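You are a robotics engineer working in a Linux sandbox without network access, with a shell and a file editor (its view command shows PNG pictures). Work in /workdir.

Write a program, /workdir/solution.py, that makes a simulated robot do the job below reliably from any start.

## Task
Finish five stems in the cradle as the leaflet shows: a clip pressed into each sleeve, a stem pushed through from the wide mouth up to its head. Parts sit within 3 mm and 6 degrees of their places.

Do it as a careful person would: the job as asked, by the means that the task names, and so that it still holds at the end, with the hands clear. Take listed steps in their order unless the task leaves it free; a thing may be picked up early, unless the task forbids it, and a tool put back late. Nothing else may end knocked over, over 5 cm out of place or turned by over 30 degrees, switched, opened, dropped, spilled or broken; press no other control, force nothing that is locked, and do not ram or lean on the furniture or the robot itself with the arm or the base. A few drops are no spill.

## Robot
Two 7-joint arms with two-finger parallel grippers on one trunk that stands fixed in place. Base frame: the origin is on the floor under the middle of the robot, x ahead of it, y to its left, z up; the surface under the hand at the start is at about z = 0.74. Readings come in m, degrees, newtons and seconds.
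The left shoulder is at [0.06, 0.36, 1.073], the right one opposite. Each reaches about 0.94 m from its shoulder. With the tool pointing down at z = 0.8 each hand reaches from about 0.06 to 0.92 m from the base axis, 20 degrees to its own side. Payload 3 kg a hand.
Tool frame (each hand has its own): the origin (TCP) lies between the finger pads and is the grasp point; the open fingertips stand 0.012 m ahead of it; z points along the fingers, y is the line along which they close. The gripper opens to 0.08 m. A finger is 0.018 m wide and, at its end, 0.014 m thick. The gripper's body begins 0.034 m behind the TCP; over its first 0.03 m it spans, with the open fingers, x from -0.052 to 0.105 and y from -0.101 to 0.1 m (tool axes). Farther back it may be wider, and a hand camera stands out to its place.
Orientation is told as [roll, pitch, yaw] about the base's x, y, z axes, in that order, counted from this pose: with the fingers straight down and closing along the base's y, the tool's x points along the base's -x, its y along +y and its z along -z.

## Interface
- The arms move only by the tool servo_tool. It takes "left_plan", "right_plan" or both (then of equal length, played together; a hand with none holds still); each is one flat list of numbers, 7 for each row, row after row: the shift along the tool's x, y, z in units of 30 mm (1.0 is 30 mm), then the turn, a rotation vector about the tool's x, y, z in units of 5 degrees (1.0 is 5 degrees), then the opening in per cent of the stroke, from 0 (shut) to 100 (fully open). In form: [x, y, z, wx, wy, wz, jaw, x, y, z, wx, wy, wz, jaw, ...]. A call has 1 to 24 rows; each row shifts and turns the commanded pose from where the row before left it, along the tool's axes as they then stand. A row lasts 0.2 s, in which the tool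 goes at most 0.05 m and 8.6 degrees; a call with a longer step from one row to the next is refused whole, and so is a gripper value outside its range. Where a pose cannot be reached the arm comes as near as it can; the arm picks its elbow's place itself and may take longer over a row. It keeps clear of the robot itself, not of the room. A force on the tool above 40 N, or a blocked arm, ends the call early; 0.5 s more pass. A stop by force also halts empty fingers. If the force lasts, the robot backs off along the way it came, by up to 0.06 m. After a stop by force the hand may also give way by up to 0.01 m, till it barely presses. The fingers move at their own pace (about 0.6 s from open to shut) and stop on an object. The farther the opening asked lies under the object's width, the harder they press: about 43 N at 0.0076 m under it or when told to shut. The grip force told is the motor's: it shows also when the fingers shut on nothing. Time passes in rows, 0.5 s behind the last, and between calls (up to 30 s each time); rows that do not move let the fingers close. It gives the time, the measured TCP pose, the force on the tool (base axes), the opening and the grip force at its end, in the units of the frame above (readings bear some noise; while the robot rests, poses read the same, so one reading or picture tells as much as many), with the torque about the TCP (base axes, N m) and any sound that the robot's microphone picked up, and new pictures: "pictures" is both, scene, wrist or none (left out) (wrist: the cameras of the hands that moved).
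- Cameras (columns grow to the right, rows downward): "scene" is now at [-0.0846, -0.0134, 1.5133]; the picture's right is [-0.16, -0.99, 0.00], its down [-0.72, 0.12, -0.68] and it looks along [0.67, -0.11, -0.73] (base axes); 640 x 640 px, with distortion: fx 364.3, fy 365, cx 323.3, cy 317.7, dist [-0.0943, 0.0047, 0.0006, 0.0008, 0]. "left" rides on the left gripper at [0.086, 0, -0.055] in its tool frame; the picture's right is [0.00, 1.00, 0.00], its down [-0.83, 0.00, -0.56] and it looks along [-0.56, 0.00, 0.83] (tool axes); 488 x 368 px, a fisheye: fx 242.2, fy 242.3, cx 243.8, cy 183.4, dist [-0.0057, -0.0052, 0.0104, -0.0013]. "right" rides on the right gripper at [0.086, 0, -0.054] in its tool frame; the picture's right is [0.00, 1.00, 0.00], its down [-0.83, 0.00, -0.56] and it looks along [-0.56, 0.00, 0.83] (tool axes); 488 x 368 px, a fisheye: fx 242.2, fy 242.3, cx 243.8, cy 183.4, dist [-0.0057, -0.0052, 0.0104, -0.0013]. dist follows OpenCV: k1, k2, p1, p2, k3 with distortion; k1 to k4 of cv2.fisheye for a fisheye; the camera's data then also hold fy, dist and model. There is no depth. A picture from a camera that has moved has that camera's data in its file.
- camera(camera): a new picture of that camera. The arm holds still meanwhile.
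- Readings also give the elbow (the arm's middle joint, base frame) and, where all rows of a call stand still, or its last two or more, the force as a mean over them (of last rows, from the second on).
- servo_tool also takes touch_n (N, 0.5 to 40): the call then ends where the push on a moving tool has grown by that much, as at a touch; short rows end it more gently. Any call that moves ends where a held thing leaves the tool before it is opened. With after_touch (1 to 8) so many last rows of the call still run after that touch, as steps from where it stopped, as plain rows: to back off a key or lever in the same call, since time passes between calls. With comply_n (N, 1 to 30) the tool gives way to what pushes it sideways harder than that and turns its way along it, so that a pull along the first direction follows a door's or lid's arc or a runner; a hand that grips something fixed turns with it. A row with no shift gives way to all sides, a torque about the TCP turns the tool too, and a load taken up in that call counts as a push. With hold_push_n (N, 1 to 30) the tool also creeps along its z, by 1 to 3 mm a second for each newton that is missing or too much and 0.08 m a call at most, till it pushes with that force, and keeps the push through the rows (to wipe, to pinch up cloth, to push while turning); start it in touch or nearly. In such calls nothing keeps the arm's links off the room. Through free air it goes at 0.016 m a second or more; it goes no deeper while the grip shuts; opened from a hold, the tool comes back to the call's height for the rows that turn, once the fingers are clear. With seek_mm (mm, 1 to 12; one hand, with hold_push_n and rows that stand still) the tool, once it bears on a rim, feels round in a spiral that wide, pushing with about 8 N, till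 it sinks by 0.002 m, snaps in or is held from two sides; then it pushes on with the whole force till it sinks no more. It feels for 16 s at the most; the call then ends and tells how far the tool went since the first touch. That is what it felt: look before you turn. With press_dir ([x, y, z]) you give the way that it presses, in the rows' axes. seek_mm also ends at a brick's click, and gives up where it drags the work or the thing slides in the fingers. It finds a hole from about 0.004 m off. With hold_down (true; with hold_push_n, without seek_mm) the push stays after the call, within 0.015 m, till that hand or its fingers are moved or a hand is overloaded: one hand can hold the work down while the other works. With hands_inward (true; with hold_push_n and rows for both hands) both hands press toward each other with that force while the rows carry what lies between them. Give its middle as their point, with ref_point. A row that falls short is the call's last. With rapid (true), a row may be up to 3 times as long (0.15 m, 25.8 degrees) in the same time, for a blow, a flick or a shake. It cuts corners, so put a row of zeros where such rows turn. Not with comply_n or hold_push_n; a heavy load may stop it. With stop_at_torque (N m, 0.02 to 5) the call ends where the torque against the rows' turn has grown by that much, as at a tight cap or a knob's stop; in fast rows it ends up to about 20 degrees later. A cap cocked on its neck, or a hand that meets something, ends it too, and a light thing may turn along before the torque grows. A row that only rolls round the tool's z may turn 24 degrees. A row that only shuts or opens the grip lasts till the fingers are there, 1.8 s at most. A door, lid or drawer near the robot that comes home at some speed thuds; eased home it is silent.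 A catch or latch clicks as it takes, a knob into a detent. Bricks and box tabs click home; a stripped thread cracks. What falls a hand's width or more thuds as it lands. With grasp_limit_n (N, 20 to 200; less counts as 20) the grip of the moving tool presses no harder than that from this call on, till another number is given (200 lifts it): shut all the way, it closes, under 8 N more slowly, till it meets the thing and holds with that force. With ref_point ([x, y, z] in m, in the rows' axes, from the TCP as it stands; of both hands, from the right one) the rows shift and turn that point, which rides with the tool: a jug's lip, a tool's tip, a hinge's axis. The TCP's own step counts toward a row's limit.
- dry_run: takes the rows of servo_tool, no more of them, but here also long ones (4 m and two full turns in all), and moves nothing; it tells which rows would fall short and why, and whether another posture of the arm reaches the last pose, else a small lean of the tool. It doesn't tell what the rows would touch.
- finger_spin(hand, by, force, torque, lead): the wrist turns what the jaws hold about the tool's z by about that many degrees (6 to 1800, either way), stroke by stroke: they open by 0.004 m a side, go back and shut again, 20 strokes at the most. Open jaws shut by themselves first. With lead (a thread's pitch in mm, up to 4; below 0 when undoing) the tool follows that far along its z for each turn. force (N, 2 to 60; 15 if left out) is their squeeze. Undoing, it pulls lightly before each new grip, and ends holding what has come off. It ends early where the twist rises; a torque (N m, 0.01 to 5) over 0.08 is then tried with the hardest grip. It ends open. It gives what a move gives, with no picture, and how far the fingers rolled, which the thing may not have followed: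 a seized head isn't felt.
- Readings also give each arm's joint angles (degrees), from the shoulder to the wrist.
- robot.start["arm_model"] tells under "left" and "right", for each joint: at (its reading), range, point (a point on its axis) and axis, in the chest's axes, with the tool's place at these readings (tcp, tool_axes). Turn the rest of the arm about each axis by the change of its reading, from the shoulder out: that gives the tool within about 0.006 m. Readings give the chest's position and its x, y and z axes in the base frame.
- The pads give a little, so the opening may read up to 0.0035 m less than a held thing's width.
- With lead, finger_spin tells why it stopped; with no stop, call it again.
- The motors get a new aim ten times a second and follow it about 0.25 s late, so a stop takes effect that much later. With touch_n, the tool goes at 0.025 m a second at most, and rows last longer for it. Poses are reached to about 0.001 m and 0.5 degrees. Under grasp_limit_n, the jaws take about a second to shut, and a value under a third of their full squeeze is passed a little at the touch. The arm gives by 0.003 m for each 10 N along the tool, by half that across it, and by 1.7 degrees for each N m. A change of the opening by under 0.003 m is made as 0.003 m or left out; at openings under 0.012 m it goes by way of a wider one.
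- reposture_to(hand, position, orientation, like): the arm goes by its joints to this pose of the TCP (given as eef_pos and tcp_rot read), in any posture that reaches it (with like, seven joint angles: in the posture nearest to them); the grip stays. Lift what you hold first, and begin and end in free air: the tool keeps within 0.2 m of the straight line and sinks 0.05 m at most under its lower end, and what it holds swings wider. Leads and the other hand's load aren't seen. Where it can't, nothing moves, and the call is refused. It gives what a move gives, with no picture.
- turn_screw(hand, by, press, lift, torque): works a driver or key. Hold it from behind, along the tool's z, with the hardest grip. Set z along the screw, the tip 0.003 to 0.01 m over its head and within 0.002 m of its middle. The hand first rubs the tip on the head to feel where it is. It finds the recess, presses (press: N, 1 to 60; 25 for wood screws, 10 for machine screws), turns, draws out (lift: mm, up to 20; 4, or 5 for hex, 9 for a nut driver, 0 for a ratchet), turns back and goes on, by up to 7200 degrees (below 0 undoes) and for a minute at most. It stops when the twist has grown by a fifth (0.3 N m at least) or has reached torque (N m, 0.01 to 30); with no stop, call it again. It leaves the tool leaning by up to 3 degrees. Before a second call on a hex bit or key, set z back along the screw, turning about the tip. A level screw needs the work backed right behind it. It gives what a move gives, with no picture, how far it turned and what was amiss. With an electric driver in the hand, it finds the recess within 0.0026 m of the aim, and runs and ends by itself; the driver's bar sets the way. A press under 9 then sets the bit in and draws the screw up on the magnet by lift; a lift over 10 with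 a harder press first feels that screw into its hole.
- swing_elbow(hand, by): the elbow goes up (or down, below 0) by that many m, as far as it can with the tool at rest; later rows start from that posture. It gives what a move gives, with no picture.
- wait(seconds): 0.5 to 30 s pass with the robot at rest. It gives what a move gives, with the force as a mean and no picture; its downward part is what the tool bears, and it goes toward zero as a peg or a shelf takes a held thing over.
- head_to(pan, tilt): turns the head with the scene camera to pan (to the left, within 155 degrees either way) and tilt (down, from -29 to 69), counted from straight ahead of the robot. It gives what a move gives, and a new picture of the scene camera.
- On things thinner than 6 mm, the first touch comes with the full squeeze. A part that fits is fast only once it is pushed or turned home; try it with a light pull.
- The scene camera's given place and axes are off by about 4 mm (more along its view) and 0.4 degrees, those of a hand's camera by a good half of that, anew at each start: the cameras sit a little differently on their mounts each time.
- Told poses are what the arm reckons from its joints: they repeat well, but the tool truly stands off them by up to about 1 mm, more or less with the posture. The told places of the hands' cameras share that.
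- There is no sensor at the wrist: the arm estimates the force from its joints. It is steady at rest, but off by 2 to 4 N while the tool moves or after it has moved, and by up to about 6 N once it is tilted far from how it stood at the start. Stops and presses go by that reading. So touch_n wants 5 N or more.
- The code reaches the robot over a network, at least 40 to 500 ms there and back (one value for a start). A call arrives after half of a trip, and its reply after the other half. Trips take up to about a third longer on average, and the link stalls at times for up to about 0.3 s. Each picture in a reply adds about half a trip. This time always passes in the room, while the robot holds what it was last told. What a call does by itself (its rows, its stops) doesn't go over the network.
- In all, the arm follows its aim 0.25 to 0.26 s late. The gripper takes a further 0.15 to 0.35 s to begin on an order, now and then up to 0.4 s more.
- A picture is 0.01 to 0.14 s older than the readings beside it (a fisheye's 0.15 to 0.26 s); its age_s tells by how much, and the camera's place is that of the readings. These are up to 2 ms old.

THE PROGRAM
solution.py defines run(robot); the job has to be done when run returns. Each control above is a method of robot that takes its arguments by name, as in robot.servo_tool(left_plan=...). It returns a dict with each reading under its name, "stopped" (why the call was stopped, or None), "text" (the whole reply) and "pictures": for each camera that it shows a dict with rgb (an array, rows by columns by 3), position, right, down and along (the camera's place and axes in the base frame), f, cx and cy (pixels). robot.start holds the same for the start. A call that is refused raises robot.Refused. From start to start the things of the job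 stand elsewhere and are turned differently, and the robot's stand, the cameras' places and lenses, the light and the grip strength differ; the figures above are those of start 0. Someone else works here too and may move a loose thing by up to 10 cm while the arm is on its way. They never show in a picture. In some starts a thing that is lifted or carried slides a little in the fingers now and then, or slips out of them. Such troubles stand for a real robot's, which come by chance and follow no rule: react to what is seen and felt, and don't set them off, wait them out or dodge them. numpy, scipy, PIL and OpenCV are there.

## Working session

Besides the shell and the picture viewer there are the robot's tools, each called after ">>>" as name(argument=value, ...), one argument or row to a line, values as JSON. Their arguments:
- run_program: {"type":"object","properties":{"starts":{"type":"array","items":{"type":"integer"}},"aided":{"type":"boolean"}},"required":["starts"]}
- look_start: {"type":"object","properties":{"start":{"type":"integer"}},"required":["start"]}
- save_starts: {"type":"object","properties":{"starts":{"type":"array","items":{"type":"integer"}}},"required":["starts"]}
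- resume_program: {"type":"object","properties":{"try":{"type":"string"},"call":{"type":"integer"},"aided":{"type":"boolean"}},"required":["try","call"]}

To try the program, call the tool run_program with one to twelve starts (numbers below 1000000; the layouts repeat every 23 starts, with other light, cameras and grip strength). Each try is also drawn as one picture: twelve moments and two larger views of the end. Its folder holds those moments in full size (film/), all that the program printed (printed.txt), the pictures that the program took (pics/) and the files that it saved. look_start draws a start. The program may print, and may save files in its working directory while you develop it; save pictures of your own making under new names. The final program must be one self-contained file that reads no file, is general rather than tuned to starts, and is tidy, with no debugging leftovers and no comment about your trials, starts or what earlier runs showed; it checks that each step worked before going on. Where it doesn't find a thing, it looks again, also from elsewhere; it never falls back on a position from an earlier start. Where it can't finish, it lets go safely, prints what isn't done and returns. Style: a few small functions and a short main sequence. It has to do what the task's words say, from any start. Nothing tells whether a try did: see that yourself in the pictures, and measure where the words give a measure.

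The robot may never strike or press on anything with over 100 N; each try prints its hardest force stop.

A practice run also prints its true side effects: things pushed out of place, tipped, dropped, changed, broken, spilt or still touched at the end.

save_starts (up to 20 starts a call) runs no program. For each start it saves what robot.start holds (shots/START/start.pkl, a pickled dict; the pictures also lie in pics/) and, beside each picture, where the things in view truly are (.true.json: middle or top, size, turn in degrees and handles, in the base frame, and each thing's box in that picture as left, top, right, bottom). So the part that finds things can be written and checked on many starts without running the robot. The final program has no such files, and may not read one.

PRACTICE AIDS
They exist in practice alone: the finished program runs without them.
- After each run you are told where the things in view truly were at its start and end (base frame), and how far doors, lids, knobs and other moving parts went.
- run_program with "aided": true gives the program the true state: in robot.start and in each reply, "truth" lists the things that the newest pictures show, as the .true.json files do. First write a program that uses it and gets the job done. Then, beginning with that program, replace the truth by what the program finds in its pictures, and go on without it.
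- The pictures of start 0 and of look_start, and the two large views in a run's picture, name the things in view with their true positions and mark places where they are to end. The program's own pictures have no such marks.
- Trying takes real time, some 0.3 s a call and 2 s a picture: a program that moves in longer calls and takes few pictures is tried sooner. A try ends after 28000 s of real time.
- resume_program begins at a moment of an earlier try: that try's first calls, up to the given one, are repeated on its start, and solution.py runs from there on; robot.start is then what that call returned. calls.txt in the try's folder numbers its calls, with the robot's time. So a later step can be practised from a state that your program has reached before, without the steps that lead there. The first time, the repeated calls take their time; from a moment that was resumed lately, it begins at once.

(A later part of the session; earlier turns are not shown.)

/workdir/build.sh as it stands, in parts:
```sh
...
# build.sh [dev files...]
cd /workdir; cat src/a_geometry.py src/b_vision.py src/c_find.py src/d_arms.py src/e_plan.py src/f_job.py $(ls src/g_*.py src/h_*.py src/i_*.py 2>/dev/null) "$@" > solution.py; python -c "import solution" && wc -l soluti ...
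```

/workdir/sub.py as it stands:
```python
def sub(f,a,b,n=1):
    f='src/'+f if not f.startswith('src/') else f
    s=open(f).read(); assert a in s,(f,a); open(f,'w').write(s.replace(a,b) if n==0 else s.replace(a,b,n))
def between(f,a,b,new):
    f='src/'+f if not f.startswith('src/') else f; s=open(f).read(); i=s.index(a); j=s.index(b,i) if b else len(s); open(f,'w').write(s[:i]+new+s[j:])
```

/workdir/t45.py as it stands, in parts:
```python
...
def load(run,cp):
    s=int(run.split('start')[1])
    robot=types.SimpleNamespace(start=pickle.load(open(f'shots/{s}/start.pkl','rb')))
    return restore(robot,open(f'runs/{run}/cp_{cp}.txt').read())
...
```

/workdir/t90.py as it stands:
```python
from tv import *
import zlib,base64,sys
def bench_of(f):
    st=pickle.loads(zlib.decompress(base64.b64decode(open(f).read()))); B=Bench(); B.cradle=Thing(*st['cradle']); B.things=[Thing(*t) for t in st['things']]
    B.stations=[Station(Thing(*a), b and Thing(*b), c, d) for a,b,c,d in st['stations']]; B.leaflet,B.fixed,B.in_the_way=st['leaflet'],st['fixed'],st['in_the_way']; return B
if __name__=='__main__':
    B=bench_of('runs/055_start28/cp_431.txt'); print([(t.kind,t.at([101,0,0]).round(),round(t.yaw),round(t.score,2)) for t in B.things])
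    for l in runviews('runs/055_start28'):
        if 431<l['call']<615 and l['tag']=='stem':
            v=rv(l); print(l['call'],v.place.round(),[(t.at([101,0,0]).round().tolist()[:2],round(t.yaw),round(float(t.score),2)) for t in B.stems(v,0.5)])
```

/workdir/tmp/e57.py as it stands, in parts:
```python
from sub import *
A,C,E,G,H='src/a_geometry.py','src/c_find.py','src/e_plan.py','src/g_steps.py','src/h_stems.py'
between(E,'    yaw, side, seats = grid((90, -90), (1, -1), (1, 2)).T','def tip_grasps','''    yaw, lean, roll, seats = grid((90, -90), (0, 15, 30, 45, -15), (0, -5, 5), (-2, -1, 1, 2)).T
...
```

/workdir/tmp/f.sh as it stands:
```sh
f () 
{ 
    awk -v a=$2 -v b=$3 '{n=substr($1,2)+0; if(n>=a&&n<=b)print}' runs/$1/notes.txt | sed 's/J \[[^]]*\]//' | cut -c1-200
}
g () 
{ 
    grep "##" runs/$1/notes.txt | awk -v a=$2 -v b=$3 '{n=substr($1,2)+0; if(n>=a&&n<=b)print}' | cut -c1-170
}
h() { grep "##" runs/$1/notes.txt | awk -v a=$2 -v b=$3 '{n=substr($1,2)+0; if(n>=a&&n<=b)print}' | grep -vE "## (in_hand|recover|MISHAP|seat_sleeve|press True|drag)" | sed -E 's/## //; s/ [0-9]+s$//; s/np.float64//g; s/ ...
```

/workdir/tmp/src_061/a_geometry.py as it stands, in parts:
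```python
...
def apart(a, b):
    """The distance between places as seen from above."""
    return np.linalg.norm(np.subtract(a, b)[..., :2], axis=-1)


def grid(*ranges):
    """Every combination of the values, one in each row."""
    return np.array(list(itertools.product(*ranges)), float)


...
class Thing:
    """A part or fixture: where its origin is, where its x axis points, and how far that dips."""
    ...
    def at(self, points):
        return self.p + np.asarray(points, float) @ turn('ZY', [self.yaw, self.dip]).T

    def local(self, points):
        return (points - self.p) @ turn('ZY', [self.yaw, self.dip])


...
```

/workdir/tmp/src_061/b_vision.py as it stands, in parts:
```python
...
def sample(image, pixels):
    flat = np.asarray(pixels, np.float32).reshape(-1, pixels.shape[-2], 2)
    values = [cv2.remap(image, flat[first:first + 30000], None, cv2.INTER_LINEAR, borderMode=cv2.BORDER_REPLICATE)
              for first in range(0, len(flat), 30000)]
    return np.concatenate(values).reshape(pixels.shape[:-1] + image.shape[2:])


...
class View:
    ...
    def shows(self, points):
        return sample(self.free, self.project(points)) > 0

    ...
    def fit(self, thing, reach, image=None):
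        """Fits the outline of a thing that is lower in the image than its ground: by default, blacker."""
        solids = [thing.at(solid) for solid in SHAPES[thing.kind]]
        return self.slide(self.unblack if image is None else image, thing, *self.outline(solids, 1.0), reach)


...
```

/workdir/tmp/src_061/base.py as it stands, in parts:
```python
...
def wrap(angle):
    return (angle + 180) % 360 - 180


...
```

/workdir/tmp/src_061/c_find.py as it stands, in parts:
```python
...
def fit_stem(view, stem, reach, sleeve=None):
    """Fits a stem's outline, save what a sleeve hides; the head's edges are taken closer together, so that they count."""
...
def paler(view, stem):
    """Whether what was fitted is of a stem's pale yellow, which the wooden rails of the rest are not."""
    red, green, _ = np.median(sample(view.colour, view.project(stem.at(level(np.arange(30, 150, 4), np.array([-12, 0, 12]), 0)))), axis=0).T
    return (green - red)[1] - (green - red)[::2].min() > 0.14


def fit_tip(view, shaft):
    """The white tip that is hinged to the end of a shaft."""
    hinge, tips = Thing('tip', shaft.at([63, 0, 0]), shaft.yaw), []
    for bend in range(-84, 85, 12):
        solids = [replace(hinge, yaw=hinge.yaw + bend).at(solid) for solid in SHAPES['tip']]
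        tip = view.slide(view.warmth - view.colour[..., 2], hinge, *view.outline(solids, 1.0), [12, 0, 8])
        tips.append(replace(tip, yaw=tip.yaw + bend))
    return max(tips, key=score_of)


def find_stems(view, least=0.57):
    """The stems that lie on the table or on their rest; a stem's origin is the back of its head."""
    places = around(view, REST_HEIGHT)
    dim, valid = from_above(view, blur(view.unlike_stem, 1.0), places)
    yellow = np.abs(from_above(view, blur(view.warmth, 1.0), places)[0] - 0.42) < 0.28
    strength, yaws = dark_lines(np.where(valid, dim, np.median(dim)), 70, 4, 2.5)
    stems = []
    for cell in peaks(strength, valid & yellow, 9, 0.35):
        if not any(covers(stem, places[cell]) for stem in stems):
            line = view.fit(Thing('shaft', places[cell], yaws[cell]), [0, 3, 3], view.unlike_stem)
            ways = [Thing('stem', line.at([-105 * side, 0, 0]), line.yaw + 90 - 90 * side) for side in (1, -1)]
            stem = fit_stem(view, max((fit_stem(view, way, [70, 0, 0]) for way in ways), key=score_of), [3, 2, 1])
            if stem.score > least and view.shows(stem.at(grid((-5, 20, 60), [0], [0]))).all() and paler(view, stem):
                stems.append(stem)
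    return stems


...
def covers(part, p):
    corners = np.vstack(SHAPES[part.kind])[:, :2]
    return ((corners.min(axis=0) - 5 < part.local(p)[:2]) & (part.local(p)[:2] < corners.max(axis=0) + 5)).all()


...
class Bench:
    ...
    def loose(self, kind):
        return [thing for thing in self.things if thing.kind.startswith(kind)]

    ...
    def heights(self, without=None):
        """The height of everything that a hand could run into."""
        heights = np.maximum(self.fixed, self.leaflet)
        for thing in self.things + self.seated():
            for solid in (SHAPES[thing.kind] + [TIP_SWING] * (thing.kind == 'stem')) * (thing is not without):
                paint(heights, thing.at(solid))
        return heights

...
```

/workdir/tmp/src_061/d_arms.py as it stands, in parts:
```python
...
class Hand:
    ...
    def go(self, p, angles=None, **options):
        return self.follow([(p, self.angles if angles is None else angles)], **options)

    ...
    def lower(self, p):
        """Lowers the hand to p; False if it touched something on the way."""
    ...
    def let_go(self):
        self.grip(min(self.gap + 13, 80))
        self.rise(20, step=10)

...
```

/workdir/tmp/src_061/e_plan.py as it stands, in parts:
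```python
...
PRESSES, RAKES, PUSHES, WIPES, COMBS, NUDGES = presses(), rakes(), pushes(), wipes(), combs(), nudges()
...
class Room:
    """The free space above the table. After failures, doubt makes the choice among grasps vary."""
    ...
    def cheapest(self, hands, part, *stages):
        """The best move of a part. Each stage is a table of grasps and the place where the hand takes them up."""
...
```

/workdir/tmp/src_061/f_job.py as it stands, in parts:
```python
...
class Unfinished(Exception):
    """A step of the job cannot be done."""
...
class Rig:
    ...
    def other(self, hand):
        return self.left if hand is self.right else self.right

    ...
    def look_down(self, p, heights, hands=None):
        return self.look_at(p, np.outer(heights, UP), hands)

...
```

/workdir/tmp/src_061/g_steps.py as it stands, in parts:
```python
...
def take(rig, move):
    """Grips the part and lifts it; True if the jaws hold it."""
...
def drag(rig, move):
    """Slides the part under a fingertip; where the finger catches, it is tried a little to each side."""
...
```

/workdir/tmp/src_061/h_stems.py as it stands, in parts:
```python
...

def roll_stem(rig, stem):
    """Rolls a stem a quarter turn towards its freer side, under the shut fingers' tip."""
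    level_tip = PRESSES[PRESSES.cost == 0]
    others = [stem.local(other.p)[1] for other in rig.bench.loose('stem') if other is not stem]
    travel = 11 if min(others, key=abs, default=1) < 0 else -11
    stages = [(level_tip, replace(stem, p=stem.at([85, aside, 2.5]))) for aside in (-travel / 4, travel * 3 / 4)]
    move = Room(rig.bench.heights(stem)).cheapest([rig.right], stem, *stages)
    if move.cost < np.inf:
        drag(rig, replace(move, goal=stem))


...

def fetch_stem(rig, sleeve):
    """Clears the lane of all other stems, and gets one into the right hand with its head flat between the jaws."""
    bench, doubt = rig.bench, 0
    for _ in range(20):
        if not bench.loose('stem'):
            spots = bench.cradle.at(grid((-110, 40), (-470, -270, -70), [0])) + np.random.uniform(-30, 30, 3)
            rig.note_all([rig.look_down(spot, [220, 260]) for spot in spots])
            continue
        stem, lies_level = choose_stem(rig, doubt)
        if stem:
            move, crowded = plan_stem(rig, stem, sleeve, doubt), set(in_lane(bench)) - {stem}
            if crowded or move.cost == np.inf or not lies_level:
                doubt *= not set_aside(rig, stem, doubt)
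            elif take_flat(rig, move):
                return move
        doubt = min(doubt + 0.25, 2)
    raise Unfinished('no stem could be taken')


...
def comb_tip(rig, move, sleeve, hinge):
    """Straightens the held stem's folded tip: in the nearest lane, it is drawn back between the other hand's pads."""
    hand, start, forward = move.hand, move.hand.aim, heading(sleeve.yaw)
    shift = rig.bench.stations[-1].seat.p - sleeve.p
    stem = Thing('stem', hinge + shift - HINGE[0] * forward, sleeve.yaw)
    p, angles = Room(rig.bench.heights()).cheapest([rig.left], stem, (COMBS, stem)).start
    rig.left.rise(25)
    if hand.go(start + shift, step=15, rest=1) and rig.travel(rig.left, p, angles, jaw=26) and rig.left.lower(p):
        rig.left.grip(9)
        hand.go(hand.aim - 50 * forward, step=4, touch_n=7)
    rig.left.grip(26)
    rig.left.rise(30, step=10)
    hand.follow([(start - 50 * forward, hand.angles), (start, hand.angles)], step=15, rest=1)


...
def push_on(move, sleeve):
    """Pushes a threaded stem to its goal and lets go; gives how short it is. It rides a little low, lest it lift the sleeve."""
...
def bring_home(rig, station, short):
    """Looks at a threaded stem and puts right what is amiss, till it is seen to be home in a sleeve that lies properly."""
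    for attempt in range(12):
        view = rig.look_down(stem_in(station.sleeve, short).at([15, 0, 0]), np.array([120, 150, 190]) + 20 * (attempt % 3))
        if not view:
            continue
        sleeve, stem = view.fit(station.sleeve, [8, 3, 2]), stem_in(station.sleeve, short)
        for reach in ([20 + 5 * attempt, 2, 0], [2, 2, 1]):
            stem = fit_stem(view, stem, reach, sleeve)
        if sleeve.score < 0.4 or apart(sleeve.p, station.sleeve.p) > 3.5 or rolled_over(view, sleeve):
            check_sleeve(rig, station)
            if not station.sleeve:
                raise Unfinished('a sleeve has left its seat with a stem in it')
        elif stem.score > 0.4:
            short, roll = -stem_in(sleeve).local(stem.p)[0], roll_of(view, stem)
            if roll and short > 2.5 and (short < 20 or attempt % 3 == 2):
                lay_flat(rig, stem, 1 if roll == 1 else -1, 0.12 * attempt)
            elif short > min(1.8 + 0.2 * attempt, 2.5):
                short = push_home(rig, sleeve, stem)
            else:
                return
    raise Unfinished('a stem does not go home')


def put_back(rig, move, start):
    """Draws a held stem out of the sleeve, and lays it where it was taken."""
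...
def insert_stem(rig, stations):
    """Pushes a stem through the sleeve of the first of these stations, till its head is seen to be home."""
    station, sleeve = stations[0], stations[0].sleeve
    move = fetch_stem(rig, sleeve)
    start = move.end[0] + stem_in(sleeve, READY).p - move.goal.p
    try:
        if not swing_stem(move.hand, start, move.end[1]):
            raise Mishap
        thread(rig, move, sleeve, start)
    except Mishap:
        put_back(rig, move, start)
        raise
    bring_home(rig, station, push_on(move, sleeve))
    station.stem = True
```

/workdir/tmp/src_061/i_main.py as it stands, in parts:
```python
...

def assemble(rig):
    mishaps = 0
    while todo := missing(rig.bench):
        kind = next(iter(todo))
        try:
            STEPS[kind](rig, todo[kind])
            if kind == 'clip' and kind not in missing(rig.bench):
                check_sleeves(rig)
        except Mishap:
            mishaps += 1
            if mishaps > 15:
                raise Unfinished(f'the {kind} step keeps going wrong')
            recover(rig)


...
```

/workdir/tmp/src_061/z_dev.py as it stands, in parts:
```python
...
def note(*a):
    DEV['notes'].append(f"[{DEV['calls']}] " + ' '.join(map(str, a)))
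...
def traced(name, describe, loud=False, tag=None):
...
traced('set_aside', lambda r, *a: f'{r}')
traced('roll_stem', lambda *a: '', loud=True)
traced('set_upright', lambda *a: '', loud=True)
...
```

```bash
cd /workdir; cat > t96.py <<'EOF'
from t90 import *
R=pickle.load(open('tmp/t95.pkl','rb'))
def good(c,ts): return any(apart(c['p'],t[0])<10 and abs(wrap(c['yaw']-t[1]))<6 for t in ts)
def ev(name,pick,verbose=False):
    miss=ph=n=0
    for run,call,tag,place,ts,cs in R:
        found=[]
        for cell,row in cs:
            if any(covers(Thing('stem',c['p'],c['yaw']),cell) for c in found): continue
            c=pick(row)
            if c: found.append(c)
        for c in found:
            mid=Thing('stem',c['p'],c['yaw']).at([100,0,0])
            if not good(c,ts) and mid[1]<-90 :
                ph+=1
                if verbose: print('  ph',run,call,tag,c['p'].round(),round(c['yaw']),round(c['s'],2),round(c['hs'],2))
        for t in ts:
            if t[3] and t[2]<765 and apart(t[0],place)<110:
                n+=1; m=not any(good(c,[t]) for c in found); miss+=m
                if m and verbose: print('  miss',run,call,tag,t[0].round(),t[4])
    print(name,'n',n,'miss',miss,'phantom',ph)
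def old(row):
    c=max(row,key=lambda c:c['s0']); return c if c['s']>0.55 and c['shows'] and c['pale'] else None
ev('old',old)
def new(th):
    def f(row):
        ok=[c for c in row if c['s']>0.55 and c['shows'] and c['pale'] and c['hs']>th]
        return max(ok,key=lambda c:c['s']) if ok else None
    return f
for th in (0,0.3,0.35,0.4,0.45,0.5): ev(f'new {th}',new(th))
G=[(c['s'],c['hs']) for r in R for _,row in r[5] for c in row if c['shows'] and c['pale'] and c['s']>0.5 and good(c,r[4])]
Bd=[(c['s'],c['hs']) for r in R for _,row in r[5] for c in row if c['shows'] and c['pale'] and c['s']>0.5 and not good(c,r[4])]
np.set_printoptions(precision=2)
print(np.percentile(G,[1,5,20,50],axis=0).T,len(G)); print(np.percentile(Bd,[50,80,95,99],axis=0).T,len(Bd))
ev('new',new(0.4),True)
EOF
python t96.py | tail -50
```

```text
old n 321 miss 57 phantom 3
new 0 n 321 miss 17 phantom 6
new 0.3 n 321 miss 17 phantom 6
new 0.35 n 321 miss 17 phantom 6
new 0.4 n 321 miss 23 phantom 5
new 0.45 n 321 miss 44 phantom 4
new 0.5 n 321 miss 60 phantom 4
[[0.51 0.53 0.59 0.68]
 [0.33 0.36 0.43 0.57]] 1077
[[0.52 0.56 0.58 0.68]
 [0.34 0.37 0.55 0.71]] 241
  miss 061_start53 14 None [ 639. -139.  755.] 0
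  miss 061_start53 643 stem [ 659. -512.  755.] 0
  miss 061_start53 697 stem [ 659. -548.  755.] 0
  ph 061_start53 876 None [660. -86. 755.] -17 0.59 0.43
  miss 061_start53 876 None [649. -83. 755.] 45
  miss 061_start53 933 None [649. -83. 755.] 45
  miss 061_start55 14 None [ 647. -104.  755.] 0
  miss 061_start55 14 None [ 633. -135.  755.] 0
  miss 061_start55 14 None [ 619. -166.  755.] 0
  miss 061_start55 760 stem [ 657. -394.  755.] 0
  miss 061_start55 760 stem [ 658. -427.  755.] 0
  miss 061_start55 950 stem [ 658. -496.  755.] 0
  miss 061_start60 741 stem [ 660. -462.  755.] 0
  miss 061_start60 741 stem [ 662. -493.  755.] 0
  miss 061_start46 499 stem [ 599. -221.  755.] 0
  miss 061_start46 520 stem [ 599. -221.  755.] 0
  miss 061_start46 828 stem [ 661. -596.  755.] 0
  miss 061_start50 567 stem [ 663. -492.  755.] 0
  miss 061_start50 627 stem [ 663. -526.  755.] 0
  miss 061_start50 724 stem [ 663. -597.  755.] 0
  miss 055_start28 481 stem [ 565. -161.  755.] 0
  miss 055_start28 560 stem [ 564. -193.  755.] 0
  miss 055_start28 616 stem [ 661. -363.  755.] 0
  ph 055_start35 11 None [ 632. -162.  755.] -17 0.67 0.54
  ph 055_start35 11 None [ 621. -191.  755.] -19 0.68 0.55
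  ph 055_start35 11 None [ 610. -223.  755.] -20 0.67 0.54
  ph 055_start35 11 None [ 599. -254.  755.] -21 0.63 0.47
  miss 055_start35 14 None [ 623. -167.  755.] 0
new n 321 miss 23 phantom 5
```

```bash
cd /workdir; sed -i 's/^ev(.new.,new(0.4),True)/ev("new",new(0),True)/' t96.py; python t96.py | grep " ph "; cat >> t96.py <<'EOF'
print([(r[0],r[1],c['p'].round().tolist(),round(c['yaw']),round(c['s'],2),round(c['hs'],2)) for r in R for _,row in r[5] for c in row if c['shows'] and c['pale'] and c['s']>0.5 and abs(wrap(c['yaw']))>120 and c is max([c for c in row if c['shows'] and c['pale']],key=lambda c:c['s'])][:20])
EOF
python t96.py | tail -1 | sed 's/np.float32//g; s/np.float64//g' | cut -c1-1500
```

```text
  ph 061_start53 876 None [660. -86. 755.] -17 0.59 0.43
  ph 055_start28 7 None [ 766. -150.  755.] -178 0.58 0.36
  ph 055_start35 11 None [ 632. -162.  755.] -17 0.67 0.54
  ph 055_start35 11 None [ 621. -191.  755.] -19 0.68 0.55
  ph 055_start35 11 None [ 610. -223.  755.] -20 0.67 0.54
  ph 055_start35 11 None [ 599. -254.  755.] -21 0.63 0.47
[('055_start28', 7, [766.0, -150.0, 755.0], -178, (0.58), (0.36))]
```

```bash
cd /workdir; cat >> t96.py <<'EOF'
def v2(m):
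    def f(row):
        c=max(row,key=lambda c:c['s']+m*c['shows']); return c if c['s']>0.55 and c['shows'] and c['pale'] else None
    return f
for m in (0,0.03,0.06,0.1,0.15): ev(f'v2 {m}',v2(m))
for r in R:
    if (r[0],r[1]) in (('061_start53',521),('061_start53',825),('061_start53',1022),('055_start28',7)):
        print(r[1],[[(round(float(c['s0']),2),round(float(c['s']),2),round(float(c['hs']),2),bool(c['shows']),round(c['yaw'])) for c in row] for _,row in r[5] if any(c['shows'] and c['pale'] and c['s']>0.55 for c in row)][:3])
EOF
python t96.py | tail -9
```

```text
v2 0 n 321 miss 63 phantom 4
v2 0.03 n 321 miss 53 phantom 4
v2 0.06 n 321 miss 50 phantom 4
v2 0.1 n 321 miss 34 phantom 4
v2 0.15 n 321 miss 22 phantom 4
521 [[(0.89, 0.87, 0.0, False, 163), (0.74, 0.74, 0.65, True, -17)]]
825 [[(0.88, 0.87, 0.0, False, 163), (0.75, 0.74, 0.61, True, -17)]]
1022 [[(0.56, 0.57, 0.0, False, 164), (0.39, 0.73, 0.64, True, -17)]]
7 [[(0.5, 0.54, 0.38, True, 175), (0.7, 0.71, 0.53, True, -4)], [(0.5, 0.54, 0.38, True, 175), (0.7, 0.7, 0.53, True, -4)], [(0.52, 0.7, 0.53, True, -4), (0.4, 0.47, 0.4, True, 178)]]
```

```bash
cd /workdir; for s in 56 60; do grep -nE "force on the tool (rose|was|exceeded|went)|above|40 N|blocked" runs/061_start$s/notes.txt | cut -c1-260 | head -3; done; grep -E "stopped in" runs/061_start56/notes.txt runs/061_start60/notes.txt | grep -v "changed by as much" | sed -E 's/J \[[^]]*\]//; s/ +/ /g' | cut -c1-230 | head; grep -E "## (head|take|roll_stem|push_on|comb|push_home|set_aside|MISHAP|put_back|swing|sight_tip|enter|feed)" runs/061_start60/notes.txt | awk '{n=substr($1,2)+0; if(n>=520)print}' | sed -E 's/ +/ /g; s/\[ /[/g; s/ felt.* bend / bend /; s/ z\[.*//' | cut -c1-100 | head -60
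```

```text
269:[253] r 1 [ 744.3 -139.   758.6] [  0.4  20.  -82.6] F [-1.2  0.1  5.7] gap 12.2 J [16 55 -1 83 30 44 75] {'grasp_limit_n': 30} stopped in row 1 (right hand): the force on the tool passed its limit at 40 N (the readings are from after the stop); the comman
372:[339] l 1 [574.5 180.  755.5] [  -0.2   46.8 -178.3] F [ 1.1 -1.8  2. ] gap 10.4 J [  27   34   -6  126 -146   28  -12] {'touch_n': 6} stopped in row 1 (left hand): the force on the tool passed its limit at 40 N (the readings are from after the stop); the 
runs/061_start56/notes.txt:[101] l 12 [707.1 -26.3 816.8] [ 0.1 25.1 -175.3] F [ 1.2 1. -0.9] gap 0.0 stopped in row 10 (left hand): the held thing left the tool; the commanded pose is now the measured one 
runs/061_start56/notes.txt:[143] l 19 [671.1 128.3 815.5] [ 0.1 -15. -159.9] F [-0.4 0.4 0.7] gap 0.0 stopped in row 16 (left hand): the held thing left the tool; the commanded pose is now the measured one 
runs/061_start56/notes.txt:[253] r 1 [ 744.3 -139. 758.6] [ 0.4 20. -82.6] F [-1.2 0.1 5.7] gap 12.2 {'grasp_limit_n': 30} stopped in row 1 (right hand): the force on the tool passed its limit at 40 N (the readings are from after 
runs/061_start56/notes.txt:[297] l 24 [652. 131. 816.8] [ 0. 20.1 -16. ] F [ 1.4 1.1 -0.1] gap 0.0 stopped in row 24 (left hand): the held thing left the tool; the commanded pose is now the measured one 
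runs/061_start60/notes.txt:[339] l 1 [574.5 180. 755.5] [ -0.2 46.8 -178.3] F [ 1.1 -1.8 2. ] gap 10.4 {'touch_n': 6} stopped in row 1 (left hand): the force on the tool passed its limit at 40 N (the readings are from after the st
[525] ## take True gap 4.8 7s
[530] ## set_aside True 19s
[544] ## take True gap 10.8 9s
[549] ## swing_stem True 11s
[556] ## sight_tip [861.5 -90.2 775.4] [868.8 -69.8 776.9] bend -20 15s
[571] ## feed True [39.3 -0.5 0.7] 11s
[571] ## enter True 20s
[580] ## push_on short 42.2 10s
[583] ## head roll 0 mid [860.1 -5.3 775.5] s0.56 true [860. -6. 774.] y90.0 t0
[592] ## push_home short 1.0 12s
[595] ## head roll 0 mid [862.1 34.6 775.5] s0.62 true [862. 34. 774.] y88.0 t0
[609] ## take True gap 10.8 12s
[614] ## swing_stem True 15s
[621] ## sight_tip [815.5 -95.4 761. ] [824.2 -72.8 761.6] bend -21 22s
[633] ## feed False [-39.9 -3. -1.7] 10s
[633] ## enter False 25s
[642] ## sight_tip [813.3 -93.2 775.3] [835.1 -93. 776.8] bend -89 15s
[648] ## comb_tip 21s
[655] ## sight_tip [813. -93.5 775.6] [834.8 -93.2 777.1] bend -89 18s
[661] ## comb_tip 23s
[668] ## sight_tip [813.6 -93.3 775.6] [835.4 -93.3 777.1] bend -90 19s
[701] ## feed False [-38.4 3.1 -2. ] 57s
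[701] ## enter False 91s
[703] ## MISHAP in thread
[714] ## swing_stem True 30s
[716] ## put_back 45s
[716] ## MISHAP in insert_stem
[747] ## take True gap 10.8 14s
[753] ## swing_stem True 22s
[760] ## sight_tip [815.7 -92.1 763.9] [839.3 -91.8 765.6] bend -89 20s
[771] ## comb_tip 39s
[778] ## sight_tip [815.6 -91. 764.5] [819.4 -67.5 764.8] bend -9 19s
[791] ## feed True [38.6 -2.3 0.2] 30s
[791] ## enter True 41s
[799] ## push_on short 1.1 20s
[802] ## head roll 0 mid [814.4 35. 775.5] s0.61 true [814. 35. 774.] y90.0 t0
[815] ## take True gap 10.8 15s
[819] ## swing_stem True 19s
[826] ## sight_tip [769.3 -90.4 765.1] [778.5 -68.6 765.1] bend -23 23s
[856] ## feed False [-37.8 -0.8 -1.1] 60s
[856] ## enter False 72s
[865] ## sight_tip [770.1 -90.8 785. ] [790.6 -90.9 785. ] bend -90 16s
[877] ## comb_tip 26s
[884] ## sight_tip [769.5 -89.2 784.6] [772.2 -68.9 784.6] bend -8 15s
[901] ## feed True [41. 0.2 -3. ] 25s
[901] ## enter True 33s
[908] ## push_on short -1.1 9s
[911] ## head roll 0 mid [771.3 36.7 775.5] s0.61 true [771. 35. 774.] y90.0 t0
[926] ## take True gap 10.8 8s
[932] ## swing_stem True 10s
[939] ## sight_tip [725.5 -90. 776.1] [731. -68.8 776.1] bend -15 12s
[952] ## feed True [38.9 -0.4 -2. ] 12s
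[952] ## enter True 21s
[959] ## push_on short -0.7 11s
[962] ## head roll 0 mid [724.6 34.8 775.5] s0.57 true [724. 35. 774.] y90.0 t0
[976] ## take True gap 10.8 10s
[981] ## swing_stem True 13s
[988] ## sight_tip [679.6 -94.6 761. ] [687.2 -71.5 761. ] bend -18 14s
[1002] ## feed False [-40.3 -3. -2.5] 5s
[1002] ## enter False 15s
```

```bash
cd /workdir; . tmp/f.sh; f 061_start60 642 661 | sed -E 's/ +/ /g' | cut -c1-150; f 061_start60 336 342 | sed -E 's/ +/ /g'| cut -c1-150; f 061_start56 247 256 | sed -E 's/ +/ /g'| cut -c1-150
```

```text
[642] ## sight_tip [813.3 -93.2 775.3] [835.1 -93. 776.8] felt [813.3 -91.6 790.8] head [ 815.1 -294. 775.1] true none | [ 814. -193. 774.] y90.0 t4 z
[643] l 1 [686.7 -95. 834.4] [ 0.1 49.9 -179.9] F [ 0.9 -2.2 0.3] gap 80.0 
[644] r 11 [ 678.9 -293.8 784.2] [ -4.1 -11.1 91. ] F [ 0.1 -0.4 0.4] gap 10.7 
[645] l 17 [643.5 -74.2 816.8] [ 0.1 29.4 -142.9] F [ 2.1 -1.9 2.1] gap 26.4 ['left hand out of reach, approached as far as the arm can: row 9 (row 9:
[646] l 1 [643.5 -74.3 816.9] [ 0.1 29.5 -142.9] F [ 2.2 -2. 2.1] gap 26.4 
[647] l 3 [643.4 -74.4 818.9] [ 0.1 29.5 -142.9] F [ 3.1 -1.3 1. ] gap 26.4 ['left hand out of reach, approached as far as the arm can: row 1 (row 1: 
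[648] r 15 [ 813.7 -293.9 783.9] [ -4.1 -11.1 91.1] F [-0.1 -0.8 1.3] gap 10.7 
[648] ## comb_tip 21s
[649] l 10 [754.4 -78.2 829.5] [ -0.2 19.8 165.1] F [ 2.4 -1. -0.5] gap 80.0 
[650] l 2 [754.4 -78.4 829.6] [ -0.2 19.8 165.1] F [ 2.1 -0.6 -0.2] gap 80.0 
[652] l 8 [686.1 -94.8 817.2] [ 0. 49.9 -180. ] F [ 2.4 -1.5 2.1] gap 80.0 
[653] l 1 [686.7 -95.5 808.9] [ -0.1 49.9 179.9] F [1.4 0.7 1.6] gap 80.0 {'touch_n': 8} 
[654] l 2 [686.7 -95.2 808.8] [ -0.1 49.9 180. ] F [2.6 0. 2.1] gap 80.0 
[655] ## sight_tip [813. -93.5 775.6] [834.8 -93.2 777.1] felt [812.1 -91.2 790.5] head [ 814.3 -293.6 774.8] true none | [ 814. -193. 774.] y90.0 t4 
[656] l 1 [686.7 -94.8 833.3] [ -0.1 49.8 180. ] F [ 0.8 -0.4 1.1] gap 80.0 
[657] r 11 [ 678.7 -293.6 784.6] [ -4.1 -11.1 91. ] F [-0.6 -0.2 0.2] gap 10.7 
[658] l 17 [643.6 -74.2 817.3] [ -0.1 29.1 -143. ] F [ 2.1 -3. 1.7] gap 26.0 ['left hand out of reach, approached as far as the arm can: row 9 (row 9:
[659] l 1 [643.6 -74.4 817.3] [ 0. 29.1 -143.1] F [ 2.1 -3. 1.6] gap 26.0 
[660] l 3 [643.9 -74.3 819.5] [ 0. 29.1 -143.1] F [ 1.1 -1.8 1.9] gap 26.0 ['left hand out of reach, approached as far as the arm can: row 1 (row 1: t
[661] r 15 [ 814.2 -294.1 784.4] [ -4.1 -11.1 91.1] F [-0.9 0.7 0. ] gap 10.7 
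[661] ## comb_tip 23s
[336] l 12 [573.8 179.7 816. ] [ -0.2 46.9 -178.3] F [ 1. -1.1 1.1] gap 10.4 
[337] l 2 [573.8 180.5 816.4] [ -0.2 46.8 -178.3] F [ 2.3 -1.3 0.9] gap 10.4 
[338] l 2 [574. 180.1 763.7] [ -0.2 46.8 -178.3] F [ 2.9 -2. -0.2] gap 10.4 {'touch_n': 6} 
[339] l 1 [574.5 180. 755.5] [ -0.2 46.8 -178.3] F [ 1.1 -1.8 2. ] gap 10.4 {'touch_n': 6} stopped in row 1 (left hand): the force on the tool passed 
[340] l 2 [574.4 180. 755.5] [ -0.2 46.8 -178.3] F [ 1.1 -1.7 2. ] gap 10.4 
[341] l 2 [574.6 180.7 755.2] [ -0.2 46.9 -178.2] F [ 0.5 -1.7 4.6] gap 10.4 
[342] l 2 [574.6 180.7 755.2] [ -0.2 46.9 -178.2] F [ 0.5 -1.8 4.5] gap 10.4 
[247] ## inspect clip [ 743. -139.3 742.5] 173 s0.64 err [-1. 1.7 0.5] 1 t0 right 10s
[247] ## plan 0.7 right (array([105., 20., 0.]), 20) -> clip [670. 153.3 742.5] 60 1s
[248] r 11 [ 741.8 -139.4 817.2] [ 0.2 19.9 -82.7] F [1.8 1.2 0.9] gap 19.9 
[249] r 2 [ 742.6 -138.3 816.7] [ 0.2 19.8 -82.6] F [0.3 0.3 1.6] gap 19.9 
[250] r 2 [ 743.5 -138.9 764. ] [ 0.2 19.8 -82.5] F [-0.4 1.4 2. ] gap 19.9 {'touch_n': 6} 
[251] r 1 [ 743.2 -138.8 754.8] [ 0.2 19.8 -82.5] F [-2.1 1. 2.2] gap 19.9 {'touch_n': 6} 
[252] r 2 [ 743.2 -138.8 755. ] [ 0.2 19.8 -82.6] F [-2. 0.9 1.9] gap 19.9 
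[253] r 1 [ 744.3 -139. 758.6] [ 0.4 20. -82.6] F [-1.2 0.1 5.7] gap 12.2 {'grasp_limit_n': 30} stopped in row 1 (right hand): the force on the tool p
[254] r 3 [ 743.2 -138.4 781.6] [ 0.4 19.9 -82.6] F [-0.3 1. -0.5] gap 0.0 
[254] ## take False gap 0.0 12s
[255] r 18 [ 479.8 -539.7 1019.7] [ -0.2 -0.2 -82.8] F [1.9 0.8 0.7] gap 0.0 
[256] l 17 [670.3 159.1 815.5] [ 0.1 9.9 14.9] F [0.2 2.2 0.6] gap 79.4 
```

```bash
cd /workdir; grep -E "^\[(643|645|647|765|766|767|768)\]" runs/061_start60/notes.txt | sed -E 's/ +/ /g' | cut -c1-620; grep -c "out of reach" runs/061_start*/notes.txt
```

```text
[643] l 1 [686.7 -95. 834.4] [ 0.1 49.9 -179.9] F [ 0.9 -2.2 0.3] gap 80.0 J [ 44 50 -8 87 -84 24 -65] 
[645] l 17 [643.5 -74.2 816.8] [ 0.1 29.4 -142.9] F [ 2.1 -1.9 2.1] gap 26.4 J [ 38 49 5 84 -45 49 -71] ['left hand out of reach, approached as far as the arm can: row 9 (row 9: the arm would meet the other arm; short by 0.005 m and 7.0 degrees)']
[647] l 3 [643.4 -74.4 818.9] [ 0.1 29.5 -142.9] F [ 3.1 -1.3 1. ] gap 26.4 J [ 38 49 5 85 -45 49 -71] ['left hand out of reach, approached as far as the arm can: row 1 (row 1: the arm would meet the other arm; short by 0.007 m and 0.0 degrees)']
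[765] l 1 [ 680.5 -115.4 769.4] [ -0.1 -0.1 -90. ] F [ 2.4 -0.9 1.1] gap 26.0 J [ 33 69 8 53 -9 58 -49] {'touch_n': 6} 
[766] l 2 [ 680.7 -115.5 768.7] [ -0.1 -0.1 -90. ] F [ 2.4 -1.5 1.3] gap 26.0 J [ 33 69 8 53 -9 58 -49] 
[767] l 1 [ 680.7 -115.5 768.7] [ -0.1 -0.1 -90. ] F [ 2.4 -1.5 1.4] gap 10.0 J [ 33 69 8 53 -9 58 -49] 
[768] r 13 [ 677.9 -343.2 785.8] [-3.9 -6.7 90.2] F [-0.6 0.2 -0.1] gap 10.7 J [-30 42 29 113 -26 28 -75] {'touch_n': 7} 
runs/061_start46/notes.txt:0
runs/061_start47/notes.txt:0
runs/061_start50/notes.txt:0
runs/061_start51/notes.txt:0
runs/061_start53/notes.txt:0
runs/061_start54/notes.txt:0
runs/061_start55/notes.txt:0
runs/061_start56/notes.txt:0
runs/061_start60/notes.txt:4
runs/061_start61/notes.txt:0
runs/061_start62/notes.txt:0
runs/061_start63/notes.txt:0
```

```bash
cd /workdir; cat > tmp/e.py <<'EOF'
from sub import *
sub('src/c_find.py', """            stem = fit_stem(view, max((fit_stem(view, way, [70, 0, 0]) for way in ways), key=score_of), [3, 2, 1])
            if stem.score > least and view.shows(stem.at(grid((-5, 20, 60), [0], [0]))).all() and paler(view, stem):
""", """            fits = [fit_stem(view, fit_stem(view, way, [70, 0, 0]), [3, 2, 1]) for way in ways]
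            stem = max(fits, key=lambda fit: fit.score + 0.2 * shows_head(view, fit))
            if stem.score > least and shows_head(view, stem) and paler(view, stem):
""")
sub('src/c_find.py', """def fit_tip(""", """def shows_head(view, stem):
    return view.shows(stem.at(grid((-5, 20, 60), [0], [0]))).all()


def fit_tip(""")
between('src/h_stems.py', 'def roll_stem(', 'def fetch_stem(', '''def roll_stem(rig, stem, eighths):
    """Rolls a stem by eighths of a turn towards its freer side, under the shut fingers' tip."""
    level_tip = PRESSES[PRESSES.cost == 0]
    others = [stem.local(other.p)[1] for other in rig.bench.loose('stem') if other is not stem]
    travel = eighths * (5.5 if min(others, key=abs, default=1) < 0 else -5.5)
    stages = [(level_tip, replace(stem, p=stem.at([85, aside, 2.5]))) for aside in (-travel / 4, travel * 3 / 4)]
    move = Room(rig.bench.heights(stem)).cheapest([rig.right], stem, *stages)
    if move.cost < np.inf:
        drag(rig, replace(move, goal=stem))


def take_flat(rig, move):
    """Takes a stem by its head. One that the jaws feel to stand on an edge or a corner is put down again and rolled over."""
    if not take(rig, move):
        return False
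    width = move.hand.gap
    if 9 < width < 11.6:
        return True
    move.hand.lower(move.start[0])
    move.hand.let_go()
    rig.bench.note([move.part])
    roll_stem(rig, move.part, 2 if width < 10 else 1)
    return False


''')
sub('src/h_stems.py', "    for _ in range(20):\n        if not bench.loose('stem'):", "    for _ in range(30):\n        if not bench.loose('stem'):")
sub('src/h_stems.py', """    if hand.go(start + shift, step=15, rest=1) and rig.travel(rig.left, p, angles, jaw=26) and rig.left.lower(p):
""", """    hand.go(start + shift - 50 * forward, step=15)
    if rig.travel(rig.left, p, angles, jaw=26) and hand.go(start + shift, step=15, rest=1) and rig.left.lower(p):
""")
sub('src/h_stems.py', "1 if roll == 1 else -1,", "-1 if roll == 3 else 1,")
sub('src/h_stems.py', """till it is seen to be home in a sleeve that lies properly.\"\"\"""", """till it is seen to be home; True if it was so at once.\"\"\"""")
sub('src/h_stems.py', """            else:
                return
    raise Unfinished('a stem does not go home')
""", """            else:
                return attempt == 0
    raise Unfinished('a stem does not go home')


def check_stems(rig):
    \"\"\"Goes over all stems till none needs putting right, since a cord that is brushed can draw its stem back.\"\"\"
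    for _ in range(3):
        if all([bring_home(rig, station, 0) for station in rig.bench.stations]):
            return
""")
sub('src/i_main.py', """        assemble(rig)
""", """        assemble(rig)
        check_stems(rig)
""")
sub('src/z_dev.py', "traced('roll_stem', lambda *a: ''", "traced('roll_stem', lambda r, rig, s, n: n")
EOF
PYTHONPATH=. python tmp/e.py; ls runs/061_start53 | grep cp_; python mkresume.py 061_start53 782; ./build.sh src/z_dev.py tmp/x_res.py
```

```text
cp_1061.txt
cp_123.txt
cp_165.txt
cp_196.txt
cp_225.txt
cp_256.txt
cp_305.txt
cp_33.txt
cp_330.txt
cp_375.txt
cp_391.txt
cp_55.txt
cp_582.txt
cp_636.txt
cp_690.txt
cp_75.txt
cp_782.txt
cp_96.txt
1950 solution.py
```

```bash
cd /workdir; cat > tmp/e.py <<'EOF'
from sub import *
sub('src/h_stems.py', """    for attempt in range(12):
        view = rig.look_down(stem_in""", """    station.stem = False
    for attempt in range(12):
        view = rig.look_down(stem_in""")
sub('src/h_stems.py', """                return attempt == 0
""", """                station.stem = True
                return attempt == 0
""")
sub('src/h_stems.py', """    bring_home(rig, station, push_on(move, sleeve))
    station.stem = True
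""", """    bring_home(rig, station, push_on(move, sleeve))
""")
EOF
PYTHONPATH=. python tmp/e.py; ./build.sh src/z_dev.py tmp/x_res.py
```

```text
1951 solution.py
```

>>> resume_program(
  try="061_start53",
  call=782,
  aided=true,
)

```text
start 53: the program ran to its end; ended at 1732 s after 285 calls; force stops 0; side effects: none; picture: runs/062_start53/film.png
truly, at the start (base frame, m): bare sleeve middle [0.587, 0.194, 0.748], turned -115.0 degrees; bare stem middle [0.745, -0.116, 0.755], turned -5.0 degrees; bare sleeve middle [0.689, 0.249, 0.748], turned -95.0 degrees; bare stem middle [0.74, -0.151, 0.755], turned -7.0 degrees; bare sleeve middle [0.811, 0.247, 0.748], turned 70.0 degrees; bare stem middle [0.735, -0.186, 0.755], turned -8.0 degrees; bare sleeve middle [0.667, 0.361, 0.748], turned -167.0 degrees; bare stem middle [0.729, -0.222, 0.755], turned -9.0 degrees; bare sleeve middle [0.757, 0.348, 0.748], turned -43.0 degrees; bare stem middle [0.724, -0.257, 0.755], turned -11.0 degrees; roller clip middle [0.555, 0.07, 0.742], turned 71.0 degrees; tied white cord middle [0.563, -0.208, 0.744]; tied white cord middle [0.558, -0.24, 0.744]; tied white cord middle [0.57, -0.174, 0.744]; tied white cord middle [0.576, -0.139, 0.745]; tied white cord middle [0.581, -0.108, 0.745]
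truly, at the end (base frame, m): bare sleeve middle [0.725, -0.016, 0.776], turned 90.0 degrees; bare stem middle [0.68, 0.035, 0.774], turned 90.0 degrees; bare sleeve middle [0.68, -0.016, 0.776], turned 90.0 degrees; bare stem middle [0.861, 0.035, 0.774], turned 90.0 degrees; bare sleeve middle [0.86, -0.016, 0.776], turned 90.0 degrees; bare stem middle [0.816, 0.035, 0.774], turned 89.0 degrees; bare sleeve middle [0.77, -0.016, 0.776], turned 90.0 degrees; bare stem middle [0.771, 0.035, 0.774], turned 90.0 degrees; bare sleeve middle [0.815, -0.016, 0.776], turned 89.0 degrees; bare stem middle [0.726, 0.035, 0.774], turned 89.0 degrees; roller clip middle [0.77, -0.014, 0.784], turned 89.0 degrees; roller clip middle [0.815, -0.014, 0.784], turned 89.0 degrees; roller clip middle [0.725, -0.014, 0.784], turned 90.0 degrees; roller clip middle [0.86, -0.014, 0.784], turned 90.0 degrees; roller clip middle [0.68, -0.014, 0.784], turned 90.0 degrees; flat brown box right lid wing middle [0.614, 0.551, 0.741], turned to 0.0 degrees (shut 90.0, open 0.0)
truly, parts that move: flat brown box right lid wing turns from 90 (shut) to 0 (open) degrees: 0 at the start, 0 to 0 on the way, 0 at the end; flat brown box right back ear turns from 90 (shut) to 0 (open) degrees: 0 at the start, 0 to 0 on the way, 0 at the end; flat brown box lid turns from 90 (shut) to 0 (open) degrees: 0 at the start, 0 to 0 on the way, 0 at the end; flat brown box right side turns from 90 (shut) to 0 (open) degrees: 0 at the start, 0 to 0 on the way, 0 at the end; flat brown box lid flap turns from 90 (shut) to 0 (open) degrees: 0 at the start, 0 to 0 on the way, 0 at the end; flat brown box left lid wing turns from 90 (shut) to 0 (open) degrees: 0 at the start, 0 to 0 on the way, 0 at the end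; flat brown box back wall turns from 90 (shut) to 0 (open) degrees: -0 at the start, -0 to -0 on the way, -0 at the end; white tip turns from 0 (shut) to 90 (open) degrees: 53.9 at the start, -19.2 to 53.9 on the way, -0.8 at the end
[825] ## roll_stem 1 30s
[914] ## roll_stem 2 33s
[1067] ## real 836
```

```bash
cd /workdir; grep -E "## (head|take|roll_stem|push_on|comb|push_home|set_aside|MISHAP|put_back|choose|enter|END)" runs/062_start53/notes.txt | sed -E 's/ +/ /g; s/\[ /[/g; s/ z\[.*//; s/true \[861 35.*t0 \| \[7[34]/true [7x/' | cut -c1-150
```

```text
[806] ## choose_stem n1 mid [747.2 -107.7 755. ] -16.7 s0.74 level True true [7x7 -107 755] y-17 t135 19s
[813] ## take True gap 12.7 24s
[825] ## roll_stem 1 30s
[828] ## choose_stem n0 NONE true [7x7 -111 755] y-16 t90 8s
[849] ## choose_stem n0 NONE true [7x7 -111 755] y-16 t90 10s
[870] ## choose_stem n0 NONE true [7x7 -111 755] y-16 t90 10s
[894] ## choose_stem n1 mid [746.8 -111.1 755. ] -16.1 s0.65 level True true [7x7 -111 755] y-16 t90 18s
[901] ## take True gap 7.7 21s
[914] ## roll_stem 2 33s
[920] ## choose_stem n1 mid [745.4 -115.3 755. ] -16.2 s0.76 level True true [7x6 -115 755] y-16 t0 14s
[925] ## take True gap 10.9 19s
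[957] ## enter True 86s
[965] ## push_on short -1.3 27s
[969] ## head roll 0 mid [679.2 34.5 775.5] s0.64 true [680. 34. 774.] y90.0 t0
[973] ## head roll 0 mid [860.1 35.9 775.5] s0.65 true [861. 35. 774.] y90.0 t0
[977] ## head roll 0 mid [816.3 27.7 775.5] s0.70 true [817. 27. 774.] y88.0 t0
[984] ## push_home short 0.0 20s
[987] ## head roll 0 mid [815.7 36.5 775.5] s0.70 true [816. 35. 774.] y89.0 t0
[991] ## head roll 0 mid [770.3 36.7 775.5] s0.66 true [771. 35. 774.] y90.0 t0
[995] ## head roll 0 mid [725.6 31.5 775.5] s0.73 true [726. 31. 774.] y89.0 t0
[1002] ## push_home short 0.1 16s
[1005] ## head roll 0 mid [725.4 35.9 775.5] s0.64 true [726. 35. 774.] y89.0 t0
[1009] ## head roll 0 mid [679.8 35. 775.5] s0.66 true [680. 34. 774.] y90.0 t0
[1013] ## head roll 0 mid [860.3 36.3 775.5] s0.64 true [861. 35. 774.] y90.0 t0
[1017] ## head roll 0 mid [815.9 36.6 775.5] s0.63 true [816. 35. 774.] y89.0 t0
[1021] ## head roll 0 mid [770.9 36.5 775.5] s0.60 true [771. 35. 774.] y90.0 t0
[1025] ## head roll 0 mid [725.2 36.2 775.5] s0.65 true [726. 35. 774.] y89.0 t0
[1029] ## head roll 0 mid [679.8 35. 775.5] s0.65 true [680. 34. 774.] y90.0 t0
[1039] ## push_home short 0.7 19s
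[1042] ## head roll 0 mid [680.1 36. 775.5] s0.64 true [680. 35. 774.] y90.0 t0
[1046] ## head roll 0 mid [860.1 36.5 775.5] s0.67 true [861. 35. 774.] y90.0 t0
[1050] ## head roll 0 mid [815.6 38.2 775.5] s0.63 true [816. 35. 774.] y89.0 t0
[1054] ## head roll 0 mid [770.7 36.3 775.5] s0.59 true [771. 35. 774.] y90.0 t0
[1058] ## head roll 0 mid [725.3 35.7 775.5] s0.64 true [726. 35. 774.] y89.0 t0
[1062] ## head roll 0 mid [680.1 36.2 775.5] s0.65 true [680. 35. 774.] y90.0 t0
[1067] ## END bare sleeve [860 -16 776] y90 t0 | [815 -16 776] y89 t0 | [770 -16 776] y90 t0 | [725 -16 776] y90 t0 | [680 -16 776] y90 t0
[1067] ## END roller clip [860 -14 784] y90 t0 | [815 -14 784] y89 t0 | [770 -14 784] y89 t0 | [725 -14 784] y90 t0 | [680 -14 784] y90 t0
[1067] ## END bare stem [861 35 774] y90 t0 | [816 35 774] y89 t0 | [771 35 774] y90 t0 | [726 35 774] y89 t0 | [680 35 774] y90 t0
```

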